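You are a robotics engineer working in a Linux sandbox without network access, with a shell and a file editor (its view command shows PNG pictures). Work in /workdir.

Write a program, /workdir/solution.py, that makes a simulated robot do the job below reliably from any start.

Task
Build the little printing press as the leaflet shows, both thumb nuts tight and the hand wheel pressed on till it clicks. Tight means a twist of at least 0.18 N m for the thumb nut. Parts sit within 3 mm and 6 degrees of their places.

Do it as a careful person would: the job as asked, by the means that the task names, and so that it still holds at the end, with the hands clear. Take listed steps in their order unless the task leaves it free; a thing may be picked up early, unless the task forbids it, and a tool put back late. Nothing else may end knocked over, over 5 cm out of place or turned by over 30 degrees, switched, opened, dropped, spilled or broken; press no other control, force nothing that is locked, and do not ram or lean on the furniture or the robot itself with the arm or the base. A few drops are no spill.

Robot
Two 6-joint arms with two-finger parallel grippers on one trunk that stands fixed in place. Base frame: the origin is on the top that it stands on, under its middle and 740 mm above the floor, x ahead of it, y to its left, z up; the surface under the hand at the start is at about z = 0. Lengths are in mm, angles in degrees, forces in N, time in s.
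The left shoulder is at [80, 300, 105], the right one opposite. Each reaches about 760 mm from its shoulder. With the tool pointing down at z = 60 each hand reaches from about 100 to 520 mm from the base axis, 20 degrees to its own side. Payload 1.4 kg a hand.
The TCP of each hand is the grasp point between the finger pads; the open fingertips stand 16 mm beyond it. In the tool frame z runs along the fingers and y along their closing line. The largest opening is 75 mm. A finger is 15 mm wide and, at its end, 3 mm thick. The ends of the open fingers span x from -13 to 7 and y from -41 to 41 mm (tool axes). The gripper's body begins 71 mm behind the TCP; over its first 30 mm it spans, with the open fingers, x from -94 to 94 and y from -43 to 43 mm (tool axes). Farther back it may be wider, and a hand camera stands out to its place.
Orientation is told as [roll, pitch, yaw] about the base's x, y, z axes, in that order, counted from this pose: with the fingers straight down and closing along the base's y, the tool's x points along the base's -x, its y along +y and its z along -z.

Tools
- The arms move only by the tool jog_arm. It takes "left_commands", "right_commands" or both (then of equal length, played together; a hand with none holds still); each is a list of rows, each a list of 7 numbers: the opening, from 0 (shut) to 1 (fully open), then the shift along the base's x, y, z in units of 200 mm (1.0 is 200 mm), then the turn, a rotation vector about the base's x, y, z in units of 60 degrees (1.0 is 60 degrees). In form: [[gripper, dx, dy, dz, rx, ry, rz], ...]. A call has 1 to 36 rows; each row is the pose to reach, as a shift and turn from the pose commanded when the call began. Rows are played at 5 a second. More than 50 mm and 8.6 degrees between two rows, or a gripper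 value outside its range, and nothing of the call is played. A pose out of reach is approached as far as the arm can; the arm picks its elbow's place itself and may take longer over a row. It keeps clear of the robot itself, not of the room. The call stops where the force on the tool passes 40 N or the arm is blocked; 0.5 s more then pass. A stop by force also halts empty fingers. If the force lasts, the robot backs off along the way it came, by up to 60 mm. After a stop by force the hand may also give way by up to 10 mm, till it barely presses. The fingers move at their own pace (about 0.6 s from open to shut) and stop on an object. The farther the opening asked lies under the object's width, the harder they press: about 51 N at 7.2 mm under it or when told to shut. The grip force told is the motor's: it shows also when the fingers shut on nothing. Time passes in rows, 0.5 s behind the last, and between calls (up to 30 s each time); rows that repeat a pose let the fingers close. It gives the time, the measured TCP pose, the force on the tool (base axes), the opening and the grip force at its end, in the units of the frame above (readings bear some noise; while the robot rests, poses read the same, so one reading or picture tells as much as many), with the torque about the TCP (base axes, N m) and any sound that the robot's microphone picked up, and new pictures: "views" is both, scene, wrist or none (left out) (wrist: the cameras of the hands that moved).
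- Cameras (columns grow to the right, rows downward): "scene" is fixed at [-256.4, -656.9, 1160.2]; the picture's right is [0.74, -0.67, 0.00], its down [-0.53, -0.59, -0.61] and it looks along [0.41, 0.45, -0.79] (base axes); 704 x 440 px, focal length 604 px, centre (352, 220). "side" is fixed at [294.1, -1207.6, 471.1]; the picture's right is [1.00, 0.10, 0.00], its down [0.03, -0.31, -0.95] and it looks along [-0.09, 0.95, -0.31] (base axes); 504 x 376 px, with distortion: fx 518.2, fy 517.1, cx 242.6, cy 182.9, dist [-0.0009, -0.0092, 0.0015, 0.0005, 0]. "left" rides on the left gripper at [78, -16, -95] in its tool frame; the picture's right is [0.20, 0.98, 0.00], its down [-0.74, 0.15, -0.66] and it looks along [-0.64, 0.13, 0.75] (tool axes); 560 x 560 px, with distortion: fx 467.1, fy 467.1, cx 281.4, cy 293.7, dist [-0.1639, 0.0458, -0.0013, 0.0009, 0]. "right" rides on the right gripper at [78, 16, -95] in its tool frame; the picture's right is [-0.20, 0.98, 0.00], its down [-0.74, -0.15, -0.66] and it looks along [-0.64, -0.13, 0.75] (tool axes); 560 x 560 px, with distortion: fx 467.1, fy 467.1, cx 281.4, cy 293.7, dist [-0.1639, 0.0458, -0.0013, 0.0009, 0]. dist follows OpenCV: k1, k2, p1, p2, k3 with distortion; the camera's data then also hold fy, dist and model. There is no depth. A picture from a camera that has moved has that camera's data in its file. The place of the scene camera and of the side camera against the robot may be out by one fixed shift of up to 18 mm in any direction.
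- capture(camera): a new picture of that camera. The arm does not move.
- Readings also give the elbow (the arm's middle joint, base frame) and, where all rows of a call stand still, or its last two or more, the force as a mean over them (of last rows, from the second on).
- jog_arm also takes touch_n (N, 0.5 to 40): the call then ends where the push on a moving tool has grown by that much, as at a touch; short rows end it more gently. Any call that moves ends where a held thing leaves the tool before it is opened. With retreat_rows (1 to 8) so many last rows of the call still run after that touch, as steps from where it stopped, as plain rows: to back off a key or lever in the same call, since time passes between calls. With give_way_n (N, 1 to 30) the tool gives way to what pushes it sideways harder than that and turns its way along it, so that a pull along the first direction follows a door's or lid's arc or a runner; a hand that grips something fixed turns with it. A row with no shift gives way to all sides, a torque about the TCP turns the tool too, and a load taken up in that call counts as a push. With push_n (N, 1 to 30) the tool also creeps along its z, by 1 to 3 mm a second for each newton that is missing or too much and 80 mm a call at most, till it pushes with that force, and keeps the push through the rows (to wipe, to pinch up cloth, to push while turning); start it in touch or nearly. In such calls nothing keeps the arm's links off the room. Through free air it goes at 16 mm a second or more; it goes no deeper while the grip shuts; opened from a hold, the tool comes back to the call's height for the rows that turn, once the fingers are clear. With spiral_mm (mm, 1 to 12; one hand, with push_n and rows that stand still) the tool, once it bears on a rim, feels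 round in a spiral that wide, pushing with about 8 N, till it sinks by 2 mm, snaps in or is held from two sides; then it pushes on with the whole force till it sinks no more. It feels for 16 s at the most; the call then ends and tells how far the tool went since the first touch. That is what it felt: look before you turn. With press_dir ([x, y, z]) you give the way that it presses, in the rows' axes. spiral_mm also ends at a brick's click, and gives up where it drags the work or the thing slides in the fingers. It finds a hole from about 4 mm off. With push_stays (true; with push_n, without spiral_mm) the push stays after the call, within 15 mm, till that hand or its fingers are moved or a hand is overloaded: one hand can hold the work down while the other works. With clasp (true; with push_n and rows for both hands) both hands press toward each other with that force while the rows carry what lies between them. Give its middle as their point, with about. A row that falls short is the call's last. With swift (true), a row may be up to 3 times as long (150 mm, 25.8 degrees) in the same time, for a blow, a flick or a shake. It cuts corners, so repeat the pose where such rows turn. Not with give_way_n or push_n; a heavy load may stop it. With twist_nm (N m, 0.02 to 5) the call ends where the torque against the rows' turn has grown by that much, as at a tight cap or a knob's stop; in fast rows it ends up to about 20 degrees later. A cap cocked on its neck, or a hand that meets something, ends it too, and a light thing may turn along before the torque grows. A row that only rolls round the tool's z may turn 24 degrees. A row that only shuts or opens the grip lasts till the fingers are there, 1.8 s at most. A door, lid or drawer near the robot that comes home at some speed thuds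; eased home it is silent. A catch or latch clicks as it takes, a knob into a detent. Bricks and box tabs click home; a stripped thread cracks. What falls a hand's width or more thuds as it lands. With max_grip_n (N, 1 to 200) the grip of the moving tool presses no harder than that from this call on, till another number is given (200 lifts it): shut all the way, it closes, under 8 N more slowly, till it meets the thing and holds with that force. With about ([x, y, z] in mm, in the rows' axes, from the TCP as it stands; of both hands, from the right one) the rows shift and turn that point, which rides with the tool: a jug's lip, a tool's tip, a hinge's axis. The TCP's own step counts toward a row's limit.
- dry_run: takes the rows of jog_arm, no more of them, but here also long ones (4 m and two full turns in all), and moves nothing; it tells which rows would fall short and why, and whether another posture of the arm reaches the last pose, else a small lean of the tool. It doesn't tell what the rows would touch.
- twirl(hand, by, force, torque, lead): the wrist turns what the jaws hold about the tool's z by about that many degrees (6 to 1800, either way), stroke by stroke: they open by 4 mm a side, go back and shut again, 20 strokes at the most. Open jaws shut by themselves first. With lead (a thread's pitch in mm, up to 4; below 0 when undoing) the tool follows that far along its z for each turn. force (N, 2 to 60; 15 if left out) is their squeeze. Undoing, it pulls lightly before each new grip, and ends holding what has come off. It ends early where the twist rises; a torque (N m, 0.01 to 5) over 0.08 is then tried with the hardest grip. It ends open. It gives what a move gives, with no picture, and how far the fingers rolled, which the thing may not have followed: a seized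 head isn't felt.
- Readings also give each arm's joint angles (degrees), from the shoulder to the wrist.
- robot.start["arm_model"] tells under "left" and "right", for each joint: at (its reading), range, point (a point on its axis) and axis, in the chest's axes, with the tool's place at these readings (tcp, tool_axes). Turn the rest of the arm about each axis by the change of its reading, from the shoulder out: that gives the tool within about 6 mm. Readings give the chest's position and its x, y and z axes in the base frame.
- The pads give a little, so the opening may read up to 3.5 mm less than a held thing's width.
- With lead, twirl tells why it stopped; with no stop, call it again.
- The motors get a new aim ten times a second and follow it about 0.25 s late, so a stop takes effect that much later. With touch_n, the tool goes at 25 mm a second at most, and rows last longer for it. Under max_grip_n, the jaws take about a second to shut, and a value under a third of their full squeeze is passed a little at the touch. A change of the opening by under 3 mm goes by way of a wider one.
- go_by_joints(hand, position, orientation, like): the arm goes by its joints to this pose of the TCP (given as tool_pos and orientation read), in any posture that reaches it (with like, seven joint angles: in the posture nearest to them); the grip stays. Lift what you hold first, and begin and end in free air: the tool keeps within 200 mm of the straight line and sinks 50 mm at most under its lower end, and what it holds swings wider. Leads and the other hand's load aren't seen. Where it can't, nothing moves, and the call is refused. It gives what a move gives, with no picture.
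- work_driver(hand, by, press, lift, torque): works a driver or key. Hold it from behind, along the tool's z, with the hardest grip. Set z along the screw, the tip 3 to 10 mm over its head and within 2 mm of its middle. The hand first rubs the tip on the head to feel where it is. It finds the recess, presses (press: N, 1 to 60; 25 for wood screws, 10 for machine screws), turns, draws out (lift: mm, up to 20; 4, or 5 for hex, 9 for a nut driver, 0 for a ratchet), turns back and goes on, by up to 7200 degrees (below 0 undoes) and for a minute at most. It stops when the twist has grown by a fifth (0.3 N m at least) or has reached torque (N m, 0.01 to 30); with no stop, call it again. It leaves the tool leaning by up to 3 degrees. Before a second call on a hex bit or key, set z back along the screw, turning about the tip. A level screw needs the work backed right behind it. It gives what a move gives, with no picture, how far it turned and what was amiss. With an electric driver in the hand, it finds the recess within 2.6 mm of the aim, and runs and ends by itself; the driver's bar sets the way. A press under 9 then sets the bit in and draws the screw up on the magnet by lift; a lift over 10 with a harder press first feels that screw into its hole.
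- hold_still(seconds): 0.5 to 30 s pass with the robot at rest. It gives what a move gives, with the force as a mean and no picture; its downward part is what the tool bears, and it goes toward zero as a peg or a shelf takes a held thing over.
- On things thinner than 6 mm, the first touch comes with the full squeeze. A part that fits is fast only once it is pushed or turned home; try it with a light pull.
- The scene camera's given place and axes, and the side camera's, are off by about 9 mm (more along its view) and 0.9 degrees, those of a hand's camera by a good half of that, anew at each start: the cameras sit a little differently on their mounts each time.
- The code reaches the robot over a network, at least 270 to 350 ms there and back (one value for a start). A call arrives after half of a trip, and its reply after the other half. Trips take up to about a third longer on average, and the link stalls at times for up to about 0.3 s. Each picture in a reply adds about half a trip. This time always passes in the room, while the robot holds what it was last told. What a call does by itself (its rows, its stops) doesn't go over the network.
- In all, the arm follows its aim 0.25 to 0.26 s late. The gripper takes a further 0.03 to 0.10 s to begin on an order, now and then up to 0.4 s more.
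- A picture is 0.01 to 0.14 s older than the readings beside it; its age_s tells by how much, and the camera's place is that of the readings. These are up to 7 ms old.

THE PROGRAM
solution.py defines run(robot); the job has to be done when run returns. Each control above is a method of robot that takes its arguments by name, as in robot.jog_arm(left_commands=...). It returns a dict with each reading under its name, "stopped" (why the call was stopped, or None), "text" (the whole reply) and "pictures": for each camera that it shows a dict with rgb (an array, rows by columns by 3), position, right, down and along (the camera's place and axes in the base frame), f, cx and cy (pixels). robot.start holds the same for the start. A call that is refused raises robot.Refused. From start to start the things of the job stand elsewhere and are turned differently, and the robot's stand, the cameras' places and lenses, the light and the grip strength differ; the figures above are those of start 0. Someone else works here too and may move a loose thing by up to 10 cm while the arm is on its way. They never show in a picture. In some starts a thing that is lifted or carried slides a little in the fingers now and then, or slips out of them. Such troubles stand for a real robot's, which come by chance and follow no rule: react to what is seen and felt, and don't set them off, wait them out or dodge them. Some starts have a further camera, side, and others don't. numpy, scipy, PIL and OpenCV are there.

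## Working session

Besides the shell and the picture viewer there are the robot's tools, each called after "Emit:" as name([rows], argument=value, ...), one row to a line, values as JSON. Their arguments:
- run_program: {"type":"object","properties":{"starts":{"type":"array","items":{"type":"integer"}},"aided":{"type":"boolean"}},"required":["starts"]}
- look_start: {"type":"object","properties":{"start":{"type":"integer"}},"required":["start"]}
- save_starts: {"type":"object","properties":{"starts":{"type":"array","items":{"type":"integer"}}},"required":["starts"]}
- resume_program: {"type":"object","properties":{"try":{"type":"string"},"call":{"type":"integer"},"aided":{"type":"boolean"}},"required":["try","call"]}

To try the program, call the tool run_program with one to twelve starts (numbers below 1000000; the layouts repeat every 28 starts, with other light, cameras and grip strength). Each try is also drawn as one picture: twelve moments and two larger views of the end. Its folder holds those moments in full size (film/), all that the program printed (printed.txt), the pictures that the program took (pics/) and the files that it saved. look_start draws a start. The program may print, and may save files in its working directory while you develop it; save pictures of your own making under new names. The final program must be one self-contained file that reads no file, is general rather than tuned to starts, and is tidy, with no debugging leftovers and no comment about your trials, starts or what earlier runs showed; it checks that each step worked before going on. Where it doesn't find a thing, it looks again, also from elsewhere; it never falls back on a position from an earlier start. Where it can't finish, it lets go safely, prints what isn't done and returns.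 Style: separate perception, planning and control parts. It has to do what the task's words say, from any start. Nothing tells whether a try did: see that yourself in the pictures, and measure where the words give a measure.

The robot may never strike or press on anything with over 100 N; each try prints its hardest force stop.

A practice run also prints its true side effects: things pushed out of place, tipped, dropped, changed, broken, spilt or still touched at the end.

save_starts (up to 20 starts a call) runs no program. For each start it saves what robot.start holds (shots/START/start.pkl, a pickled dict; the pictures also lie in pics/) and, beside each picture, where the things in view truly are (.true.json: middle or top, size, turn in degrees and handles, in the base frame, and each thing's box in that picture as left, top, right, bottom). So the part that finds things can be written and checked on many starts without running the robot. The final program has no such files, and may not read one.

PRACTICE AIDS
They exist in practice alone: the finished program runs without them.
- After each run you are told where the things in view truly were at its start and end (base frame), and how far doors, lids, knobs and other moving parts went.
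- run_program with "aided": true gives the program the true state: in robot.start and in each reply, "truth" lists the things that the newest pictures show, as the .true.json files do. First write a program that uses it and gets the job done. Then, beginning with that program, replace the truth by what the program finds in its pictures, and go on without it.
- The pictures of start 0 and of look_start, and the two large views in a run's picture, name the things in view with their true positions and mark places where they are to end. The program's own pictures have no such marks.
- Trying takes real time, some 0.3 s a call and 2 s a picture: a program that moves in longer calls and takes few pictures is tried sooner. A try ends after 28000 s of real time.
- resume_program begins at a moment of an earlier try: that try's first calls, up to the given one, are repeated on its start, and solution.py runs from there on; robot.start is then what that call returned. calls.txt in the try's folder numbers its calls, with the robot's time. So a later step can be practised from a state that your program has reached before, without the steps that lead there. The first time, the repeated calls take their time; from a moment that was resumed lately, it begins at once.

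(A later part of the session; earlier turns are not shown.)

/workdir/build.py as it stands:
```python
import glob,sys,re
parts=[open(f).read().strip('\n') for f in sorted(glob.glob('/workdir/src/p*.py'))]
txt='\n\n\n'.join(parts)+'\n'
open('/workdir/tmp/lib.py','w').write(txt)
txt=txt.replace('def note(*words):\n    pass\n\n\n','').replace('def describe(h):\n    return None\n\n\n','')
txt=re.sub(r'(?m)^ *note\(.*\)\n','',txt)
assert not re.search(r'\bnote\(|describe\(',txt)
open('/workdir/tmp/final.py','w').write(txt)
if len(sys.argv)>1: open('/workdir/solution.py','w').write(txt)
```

```bash
cd /workdir && export OMP_NUM_THREADS=1 && diff <(cat solution.py) tmp/solution_041.py | head -5; python3 build.py && diff tmp/final.py tmp/solution_041.py; wc -l tmp/final.py; ls
```

```text
2154,2155c2154
<             least, lined_up = h.table.release(*at_seat)[0], shifted(h.tool, (kind.entry + HOVER) * out)
<             far, opening = shifted(lined_up, APPROACH * Z), h.grasp.width + LET_GO
---
>             least, far = h.table.release(*at_seat)[0], shifted(h.tool, (kind.entry + HOVER) * out + APPROACH * Z)
2157c2156
<                 extra = self.room_cost(h, shifted(h.tool, (least + short) * out), far, opening)
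---
>                 extra = self.room_cost(h, shifted(h.tool, (least + short) * out), far, h.grasp.width + LET_GO)
2160c2159
<                     return cost + extra + np.sqrt(2 * short) + self.sideways_cost(h, lined_up, opening)
---
>                     return cost + extra + np.sqrt(2 * short)
2163,2167d2161
<     def sideways_cost(self, handling, lined_up, opening):
<         """For the wheel, which goes on from the side: a cost for scant room to line it up and to draw back from it."""
<         arm, tools = handling.arm, [lined_up, handling.tool @ shift(z=-BACK_OFF / 2)] * (self.kind is WHEEL)
<         return sum(0.6 * (5 - self.rooms[arm].clearance(within_reach(arm, t), opening, limit=5)) for t in tools)
< 
2847,2851c2841,2843
<         with suppress(Setback):
<             arm.draw(TRIAL_PULL * out)
<         if (arm.tool - start)[:3, 3] @ out < TRIAL_PULL / 2:
<             with suppress(Setback):
<                 arm.line(start)
---
>         arm.draw(TRIAL_PULL * out)
>         if (arm.aim - arm.tool)[:3, 3] @ out > TRIAL_PULL / 2:
>             arm.line(start)
2861,2862c2853
<         with suppress(Setback):
<             arm.line(arm.tool)
---
>         arm.line(arm.tool)
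3040,3043c3031,3032
<         try:
<             self.hands.let_go(self.arm, self.table.widest(*self.grasp_at_seat), way)
<         finally:
<             thing.pose, thing.seat = self.hands.scene.frame.pose @ self.seat, self.table.seat
---
>         self.hands.let_go(self.arm, self.table.widest(*self.grasp_at_seat), way)
>         thing.pose, thing.seat = self.hands.scene.frame.pose @ self.seat, self.table.seat
3187,3190c3176,3177
<         seen = fit.score >= WELL_SEEN
<         self.scene.place(thing, fit.pose if seen else self.seek(kind, thing.middle))
<         offset, angle = self.scene.misfit(thing)
<         if not seen and np.linalg.norm(offset) > 3 * TOLERANCE:
---
>         if fit.score < WELL_SEEN:
>             self.scene.place(thing, self.seek(kind, thing.middle))
3192a3180,3181
>         self.scene.place(thing, fit.pose)
>         offset, angle = self.scene.misfit(thing)
3292 tmp/final.py
build.py
pics
runs
shots
solution.py
src
start0
tmp
```

```bash
cd /workdir && export OMP_NUM_THREADS=1 && python3 build.py x && python3 tmp/lint.py | grep -v "UNDEFINED top" | tail -10; time python3 tmp/mock1.py 3 | tail -8
```

```text
unused top ['run']
twice []
unused attrs set()
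unused local standing_pose {'_scene'}
3293 lines; long: []
[654 52/53s] PRINT The press is built.
real	0m53.075s
user	0m52.015s
sys	0m0.183s
```

```bash
cd /workdir && sed -n 2780,3292p tmp/final.py
```

```text
            load.grasp = replace(load.grasp, skew=True)
        else:
            load.pose = inverse(picture.tool) @ kind.nearest(fit.pose, known[0])
            distance, angle = gap(load.pose @ pose(kind.middle), load.anchors[0] @ pose(kind.middle))
            if distance > 2.5 or angle > 4:
                load.anchors = [load.pose, load.anchors[-1]]

    def close_on(self, arm, tool, grasp):
        for back, tolerance in ((18, 1.5), (0, 1.0)):
            arm.line(tool @ shift(z=-back))
            arm.settle(tolerance)
            if gap(arm.tool, arm.aim)[0] > 4:
                raise Setback("the fingers have met something on their way")
        arm.set_opening(0)
        if abs(arm.opening - grasp.width + 1) > (15 if grasp.skew else 4.5):
            raise Setback("the fingers did not close on the part")

    def grip(self, thing, handling, opening):
        """Comes to a part, looks once more and grips it; returns the move from the scene to the readings."""
        arm, grasp = handling.arm, handling.grasp
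        arm.set_opening(opening)
        self.go(arm, within_reach(arm, handling.tool @ shift(z=-BACK_OFF)))
        correction = self.sight_thing(arm, self.look(arm), thing) @ inverse(thing.pose)
        try:
            self.close_on(arm, correction @ handling.tool, grasp)
        except Setback:
            self.let_go(arm, opening)
            raise
        short = apply(inverse(arm.tool) @ correction, handling.tool[:3, 3])
        held = pose(short * (1, 0, 1)) @ inverse(grasp.tool)
        arm.load, thing.lying = Load(thing, grasp, held, [held]), False
        return correction

    def take(self, thing, handling, opening):
        """Grips a part and draws it clear of the ground, or out of the frame."""
        arm, kind = handling.arm, thing.kind
        self.grip(thing, handling, opening)
        if thing.seat is None:
            arm.draw(45 * Z)
        elif not self.pull_out(arm, kind.entry + HOVER):
            self.let_go(arm, opening)
            raise Setback(f"the {kind.name} is stuck")
        thing.seat = None
        arm.settle(4)
        self.see_load(arm, self.look(arm))

    def slide_home(self, arm, frame):
        """Slides a gripped flat part that lies a little off its seat to where it belongs, without lifting it."""
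        load, slack = arm.load, arm.bias
        kind, now = load.thing.kind, arm.tool @ load.pose
        goal = kind.nearest(frame @ self.scene.home(load.thing), now)
        (start, end), angle = (apply(t, kind.middle)[:2] for t in (now, goal)), heading(goal @ inverse(now))
        arm.line(shift(*end) @ turn(Z, angle) @ shift(*-start) @ arm.tool, speed=0.1)
        for _ in range(3):
            if np.linalg.norm(arm.miss(apply(load.pose, kind.middle))[:2]) > 0.7:
                arm.settle(0.5, apply(load.pose, kind.middle))
        arm.bias = slack

    def push_home(self, arm, frame):
        """Presses down a gripped part that has stopped short of its seat."""
        middle = apply(arm.load.pose, arm.load.thing.kind.middle)
        above = apply(arm.tool, middle) - apply(frame @ arm.load.thing.seat, arm.load.thing.kind.middle)
        arm.press(shift(z=-above[2]) @ arm.tool, middle, -2 * SEATING_FORCE * Z)

    def pull_out(self, arm, distance):
        """Draws the held part out of the frame the way it went in; False if it is fast."""
        out, start = self.scene.frame.pose[:3, :3] @ arm.load.thing.kind.way_out, arm.tool
        with suppress(Setback):
            arm.draw(TRIAL_PULL * out)
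        if (arm.tool - start)[:3, 3] @ out < TRIAL_PULL / 2:
            with suppress(Setback):
                arm.line(start)
            return False
        arm.draw(max(distance - TRIAL_PULL, 0) * out + APPROACH * Z)
        return True

    def let_go(self, arm, opening, way=None):
        """Opens the fingers and draws them back, along the tool unless a way is given."""
        if arm.load:
            arm.load.thing.pose, arm.load.thing.lying = arm.tool @ arm.load.pose, True
        arm.load = None
        with suppress(Setback):
            arm.line(arm.tool)
        arm.set_opening(opening)
        arm.rest, arm.bias = arm.sent, np.zeros(6)
        arm.draw(-BACK_OFF * arm.tool[:3, 2] if way is None else way)

    def leave(self, handling):
        """Sets the held part down at a free place."""
        arm, load = handling.arm, handling.arm.load
        self.go(arm, within_reach(arm, shift(z=BACK_OFF) @ handling.tool))
        self.see_load(arm, self.look(arm))
        tool = handling.part @ inverse(load.pose)
        tool = shift(z=max(0.0, self.scene.ground(tool[:3, 3]) + 0.5 - lowest_point(tool, arm.opening))) @ tool
        arm.line(shift(z=5) @ tool)
        arm.settle(1.5)
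        arm.line(shift(z=-2) @ tool, speed=0.1)
        self.let_go(arm, min(load.grasp.width + 14, MAX_OPENING))

    def note_losses(self):
        """Finds out whether the hands still hold their parts; a lost one is to be sought under the hand."""
        for arm in self.arms:
            if arm.load:
                arm.set_opening(0)
                if not arm.holding:
                    thing = arm.load.thing
                    thing.pose, thing.seat = shift(*arm.tool[:2, 3], BOARD_TOP) @ thing.kind.standing(Z), None
                    arm.load = None

    def tighten(self, nut):
        """Runs a nut down its stud and draws it tight."""
        seat = self.scene.frame.pose @ nut.seat
        strokes = plan_strokes([Room(arm, self.scene, [nut], arm.other.parking) for arm in self.arms], seat)
        if strokes is None:
            raise Setback("neither arm can turn the thumb nut")
        arm = strokes.arm
        arm.set_opening(TURNING_OPENING)
        self.go(arm, within_reach(arm, shift(z=35) @ seat @ strokes.tool))
        axis = self.sight_frame(arm, self.look(arm)) @ nut.seat
        turning = Turning(arm, axis, shift(z=1) @ axis @ strokes.tool, strokes.angle)
        try:
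            arm.line(turning.tool)
            arm.settle()
            arm.set_opening(0)
            turning.tighten(self.scene.misfit(nut)[0][2])
        finally:
            self.let_go(arm, TURNING_OPENING, 30 * Z)


class Fitting:
    """Brings a held part to its seat, steering by the frame as the hand's own camera sees it."""

    def __init__(self, hands, handling):
        self.hands, self.arm, self.load, self.table = hands, handling.arm, handling.arm.load, handling.table
        self.kind, self.frame = self.load.thing.kind, hands.scene.frame.pose
        self.seat, self.least_height = inverse(self.frame) @ handling.part, handling.height

    @property
    def pivot(self):
        return apply(self.load.pose, self.kind.nose)

    @property
    def out(self):
        return self.frame[:3, :3] @ self.kind.way_out

    @property
    def grasp_at_seat(self):
        return self.seat @ inverse(self.load.pose), self.load.grasp.width

    def tool_at(self, height, aside=0.0):
        tool = self.frame @ pose(height * self.kind.way_out + aside) @ self.seat @ inverse(self.load.pose)
        return eased(self.arm, tool, self.pivot, np.arange(0, MOST_LEAN + 2, 0.5))

    def position(self):
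        """The part's distance from its seat, and its offset across the way there."""
        part = inverse(self.frame) @ self.arm.tool @ self.load.pose
        offset = apply(part, self.kind.nose) - apply(self.seat, self.kind.nose)
        height = float(offset @ self.kind.way_out)
        return height, offset - height * self.kind.way_out

    @property
    def may_drop(self):
        """Whether the part is so far in that it finds its seat by itself."""
        (height, offset), kind = self.position(), self.kind
        deep = height < min(kind.drop, kind.entry - kind.sink)
        return kind not in (NUT, WHEEL) and deep and np.linalg.norm(offset) < 3

    def hover(self, height, aside=0.0, tolerance=1.0):
        self.arm.line(self.tool_at(height, aside))
        self.arm.settle(tolerance, self.pivot)

    def sight(self):
        picture = self.hands.look(self.arm)
        self.hands.see_load(self.arm, picture)
        if self.load.grasp.skew or np.isinf(self.table.cost(*self.grasp_at_seat, held=True)):
            raise Setback(f"the {self.kind.name} has slid too far in the fingers")
        self.frame = self.hands.sight_frame(self.arm, picture)

    def tap(self, aside, level):
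        """Presses the part lightly against the opening; returns its position then."""
        arm, kind = self.arm, self.kind
        ready = self.tool_at(level + (5 if kind is WHEEL else 3), aside)
        arm.line(pose(RUN_UP * self.out) @ ready, ready)
        arm.settle(0.8, self.pivot, RUN_UP * self.out)
        softness = arm.compliance(self.pivot, self.out)
        arm.press(self.tool_at(level - 3, aside), self.pivot, -(TAP_FORCE + (kind.sink - 3) / softness) * self.out)
        return self.position()

    def enter(self):
        """Taps around the expected place until the part sinks into its close fit.

        A nut sinks so little that the stud's top is felt first, from both sides; it may slip on even then.
        """
        search, level, drift = Search(self.kind.way_out), self.kind.close_fit, np.zeros(3)
        if self.kind is NUT:
            (low, place), (level, other) = sorted((self.tap(3 * s * X, level) for s in BOTH), key=lambda tap: tap[0])
            if level < self.kind.close_fit - self.kind.sink and np.linalg.norm(place - other) < 2:
                return place
            search = Search(Z, place) if low < level - self.kind.sink else search
        for count in range(1, MOST_TAPS + 1):
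            aim = search.next()
            height, offset = self.tap(aim - drift, level)
            if np.linalg.norm(offset) > 10:
                break
            if height < level - self.kind.sink:
                return offset
            search.missed(offset)
            drift = np.clip(drift + 0.3 * (offset - aim), -2.5, 2.5)
            if count % 4 == 0:
                self.hover(self.kind.close_fit + HOVER)
                self.sight()
        raise Setback(f"the {self.kind.name} does not go in")

    def lower(self, aside):
        """Goes down to the seat, or as near as the hand can; an unguided part is set right on the way."""
        height = np.clip(self.table.release(*self.grasp_at_seat)[0], self.least_height, self.kind.drop + SPARE_DROP)
        if self.kind.guided:
            force = SEATING_FORCE * (height == 0)
            self.arm.press(self.tool_at(height or -1.5, aside), self.pivot, -force * self.out, 0.15)
            return
        self.hover(height + HOVER)
        self.sight()
        aside = np.zeros(3)
        for _ in range(3):
            self.hover(height or 3, aside, 0.6)
            if height == 0:
                self.arm.line(self.tool_at(-2, aside), speed=0.1)
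            reached, offset = self.position()
            if np.linalg.norm(offset) < 0.8 or reached > height + 4:
                break
            aside = np.clip(aside - 0.6 * offset, -2.5, 2.5)

    def start_thread(self):
        axis = pose(apply(self.arm.tool, self.pivot))
        Turning(self.arm, axis, self.arm.tool, FIRST_STROKE).turn(FIRST_STROKE, 3, SEATED, 5)

    def press_on(self, aside):
        """Presses harder and harder until the wheel clicks, then draws its roller back to the middle of its play."""
        arm, force = self.arm, 0.0
        arm.line(self.tool_at(0, aside), speed=0.1)
        home, push = arm.rest, arm.push(self.pivot, -self.out)
        while not arm.clicked and force < MOST_PRESS:
            arm.follow([home + push * f for f in force + np.arange(0.5, 2.1, 0.5)])
            force += 2
        arm.follow([home + push * f for f in np.arange(force, -0.1, -1.0)])
        if not arm.clicked:
            raise Setback(f"the {self.kind.name} does not click")
        arm.creep(self.out, ROLLER_PLAY)

    def back_out(self):
        """Takes the part back into free air; False if it is fast."""
        short = self.kind.entry + HOVER - self.position()[0]
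        if short > HOVER + 1:
            return self.hands.pull_out(self.arm, short)
        self.arm.draw(max(short, 0) * self.out + APPROACH * Z)
        return True

    def release(self):
        height, thing = self.position()[0], self.load.thing
        way = None if self.kind is WHEEL else (self.kind.entry + 20 - height) * self.out
        try:
            self.hands.let_go(self.arm, self.table.widest(*self.grasp_at_seat), way)
        finally:
            thing.pose, thing.seat = self.hands.scene.frame.pose @ self.seat, self.table.seat

    def carry_out(self):
        """Fits the part and lets it go. After a setback it is drawn out again, unless it is in, fast or gone."""
        arm, kind = self.arm, self.kind
        self.hands.go(arm, within_reach(arm, shift(z=APPROACH) @ self.tool_at(kind.entry + HOVER)))
        self.sight()
        arm.heard.clear()
        try:
            for height in sorted({kind.entry, kind.close_fit or kind.entry}, reverse=True):
                self.hover(height + HOVER)
                self.sight()
            aside = self.enter() if kind.close_fit else np.zeros(3)
            if kind is NUT:
                self.start_thread()
            elif kind is WHEEL:
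                self.press_on(aside)
            else:
                self.lower(aside)
        except Setback:
            arm.set_opening(0)
            if arm.holding and not (arm.clicked or self.may_drop) and self.back_out():
                raise
        self.release()


class Turning:
    """Turns a nut on its stud with strokes about the stud's axis, along which the tool need not lie."""

    def __init__(self, arm, axis, tool, stroke):
        self.arm, self.axis, self.tool, self.stroke = arm, axis, tool, stroke
        self.turned, self.lower = 0.0, 0.0

    @property
    def angle(self):
        return wrap(-heading(self.arm.tool @ inverse(self.tool)) - self.stroke / 2) + self.stroke / 2

    def postures(self, end, degrees_per_row, press=0.0):
        start = self.angle
        pace = np.convolve(np.ones(int(abs(end - start) / degrees_per_row) + 1), [1, 1])
        angles = start + (end - start) * np.cumsum(pace) / pace.sum()
        tools = [shift(z=-press - self.lower) @ clockwise(self.axis, a) @ self.tool for a in angles]
        return [within_limits(self.arm.calibration.joints(t), 0.3) for t in tools]

    def turn(self, most, degrees_per_row, torque, press=0.0):
        """Turns on within the stroke; False if the torque was reached."""
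        start, end = self.angle, min(self.angle + most, self.stroke)
        played = self.arm.follow(self.postures(end, degrees_per_row, press), twist_nm=torque)
        self.turned += self.angle - start
        return played and self.angle > end - TIGHT_LAG

    def grip_anew(self):
        """Opens, goes back to where a stroke begins and shuts; learns how far friction leaves the hand too high."""
        here, back = self.postures(self.angle, 1)[-1:], self.postures(0, 7.8)
        wide = TURNING_OPENING / MAX_OPENING
        self.arm.follow(here * 2 + back + back[-1:] * 4, [0.0] + [wide] * (len(back) + 3) + [0.0] * 2)
        self.lower = float(np.clip(self.lower + 0.6 * (self.arm.tool[2, 3] - self.tool[2, 3]), -5, 7))

    def tighten(self, height):
        """Runs the nut down from a height, then turns slowly until it resists in two grips, one after the other."""
        creep, stops, left = 0.0, 0, 360 * height
        while stops < 2:
            if self.angle > self.stroke - 8:
                self.grip_anew()
            if abs(self.arm.opening - NUT.grips[0].width + 1) > 3.5:
                raise Setback("the thumb nut is not between the fingers")
            if self.turned > left + 720:
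                raise Setback("the thumb nut does not get tight")
            before = self.turned
            if creep <= 0:
                near = self.turned + self.stroke > left - 360
                creep, stops = (0.0 if self.turn(360, 5.0 if near else 7.5, SEATED, 2.0) else 60.0), 0
            elif self.turn(20, 1.2, TIGHT):
                creep -= max(self.turned - before, 1.0)
            else:
                creep, stops = 40.0, stops + 1
                if stops < 2:
                    self.grip_anew()


# =============================================================================
# CONTROL: the steps of the leaflet
# =============================================================================

ATTEMPTS = 8
MOST_NUDGES = 4
TOLERANCE = 3.0         # mm
TROUBLES = (Setback, ValueError)    # a fit that breaks down numerically raises the latter


class Builder(Hands):

    def free_seats(self, thing):
        filled = [(t.kind, t.seat) for t in self.scene.built() if t is not thing]
        return [SeatTable(thing.kind, seat, filled) for seat in thing.kind.seats
                if not any(kind is thing.kind and np.array_equal(seat, taken) for kind, taken in filled)]

    def convey(self, thing, tables):
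        """Takes a part, changing hands or grasps until it is held fit for a seat; with no seats, puts it aside."""
        next_arm, moved = None, [thing]
        for _ in range(12):
            if thing.seat is None and not any(arm.load for arm in self.arms):
                self.locate(thing, next_arm)
            transfer = Transfer(self.arms, self.scene, thing, tables, self.failures)
            chain = transfer.plan()
            if chain is None:
                hindering = [thing] if transfer.holder else [t for t in self.scene.neighbours(thing) if t not in moved]
                if not (tables and hindering):
                    break
                moved += hindering[:1]
                self.convey(hindering[0], [])
            elif not transfer.holder:
                with self.trying(chain[0]):
                    self.take(thing, chain[0], transfer.approach(chain[0])[0])
            elif chain[0].table:
                return chain[0]
            else:
                with self.trying(chain[0]):
                    self.leave(chain[0])
                if len(chain) == 1:
                    return None
                next_arm = chain[1].arm
        raise Setback(f"the hands find no way to move the {thing.kind.name}")

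    def empty_hands(self, but=None):
        self.note_losses()
        for arm in self.arms:
            if arm.load and arm.load.thing is not but:
                self.convey(arm.load.thing, [])

    def clear_around_press(self):
        """Puts aside the parts that the growing press would shut in."""
        for thing in self.scene.neighbours(self.scene.frame):
            later = copy(self.scene)
            later.fixtures = self.scene.fixtures + finished_press(self.scene)
            if thing.kind is not BED and not Transfer(self.arms, later, thing, []).taking():
                with suppress(Setback):
                    self.convey(thing, [])

    def sits(self, thing):
        """Looks whether a part is in its seat. One that is not to be seen there is sought elsewhere."""
        kind, fit = thing.kind, self.examine(thing, seated_pose)
        if fit is None:
            return True     # no camera can show it, so what was felt in fitting it has to do
        seen = fit.score >= WELL_SEEN
        self.scene.place(thing, fit.pose if seen else self.seek(kind, thing.middle))
        offset, angle = self.scene.misfit(thing)
        if not seen and np.linalg.norm(offset) > 3 * TOLERANCE:
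            thing.seat = None
            return False
        return bool((np.r_[np.abs(offset[:2]), offset[2], angle] < kind.leeway).all())

    def lies_true(self, thing, distance):
        offset, angle = self.scene.misfit(thing)
        return np.linalg.norm(offset[:2]) < distance and angle < 1.8 * distance

    def nudge(self, thing, move):
        """Grips a part where it is, makes a move with that arm and lets go; False if no hand can grip it."""
        transfer = Transfer(self.arms, self.scene, thing, [], self.failures)
        handling = transfer.taking()
        if handling is None:
            return False
        opening = transfer.approach(handling)[0]
        with suppress(Setback), self.trying(handling):
            correction = self.grip(thing, handling, opening)
            try:
                move(handling.arm, correction @ self.scene.frame.pose)
            finally:
                self.let_go(handling.arm, opening)
        return True

    def stands_proud(self, thing):
        """Whether a part that slides down the frame has got into its guides but not to their end."""
        if thing.seat is None or not thing.kind.guided or thing.kind in (NUT, WHEEL):
            return False
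        offset, angle = self.scene.misfit(thing)
        return angle < 20 and thing.kind.leeway[2] < offset[2] < thing.kind.close_fit - thing.kind.sink

    def review(self, distance):
        """Slides the loose parts in the press to within a distance of their places; returns those still amiss."""
        things = sorted((t for t in self.scene.built() if t.kind.slides), key=lambda t: t.seat[2, 3])
        for nudges_left in range(MOST_NUDGES, -1, -1):
            seen = [t for t in things if self.look_over(t, fitter=seated_pose)]
            astray = (t for t in seen if not self.lies_true(t, distance))
            if not (nudges_left and any(self.nudge(t, self.slide_home) for t in astray)):
                break
        return [t.kind for t in things if t not in seen or not self.lies_true(t, TOLERANCE)]

    def put_in(self, thing):
        handling = self.convey(thing, self.free_seats(thing))
        with self.trying(handling):
            Fitting(self, handling).carry_out()
            if self.sits(thing):
                return
            if not (self.stands_proud(thing) and self.nudge(thing, self.push_home) and self.sits(thing)):
                raise Setback(f"the {thing.kind.name} is not in its place")

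    def attempt(self, thing):
        if thing.seat is None or not self.sits(thing):
            self.put_in(thing)
        if thing.kind.slides and not self.lies_true(thing, 0.5 * TOLERANCE):
            if thing.kind in self.review(0.5 * TOLERANCE):
                raise Setback(f"the {thing.kind.name} does not lie true")
        if thing.kind is NUT:
            self.tighten(thing)
            if not self.sits(thing) or self.scene.misfit(thing)[0][2] > TOLERANCE - 0.5:
                raise Setback("the thumb nut is not down on the bridge")
        if thing.kind is WHEEL and not any(arm.clicked for arm in self.arms):
            raise Setback("the hand wheel has not clicked")

    def build_in(self, thing):
        """One part's step of the leaflet, tried anew after each setback."""
        for count in range(ATTEMPTS):
            try:
                self.empty_hands(but=thing)
                if count:
                    self.locate(self.scene.frame, fitter=standing_pose)
                return self.attempt(thing)
            except TROUBLES as setback:
                print(f"Setback with the {thing.kind.name}: {setback}.")
        raise Setback(f"the {thing.kind.name} could not be built in")

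    def build(self):
        """Goes through the leaflet's steps in their order, and ends with the hands empty and clear."""
        undone = STOCK[1:]
        try:
            self.take_stock()
            for kind in dict.fromkeys(undone):
                if kind is BED:
                    self.clear_around_press()
                if kind is BRIDGE:
                    self.review(0.6 * TOLERANCE)
                for thing in [t for t in self.scene.things if t.kind is kind]:
                    self.build_in(thing)
                    undone.remove(kind)
            undone = self.review(0.75 * TOLERANCE)
            if undone:
                raise Setback("not all parts lie in their places")
            print("The press is built.")
        except TROUBLES as setback:
            print(f"Stopped, as {setback}. Not done: {', '.join(kind.name for kind in undone)}.")
        with suppress(*TROUBLES):
            self.empty_hands()
        for arm in self.arms:
            with suppress(*TROUBLES):
                self.park(arm)


def run(robot):
    Builder(robot).build()
```

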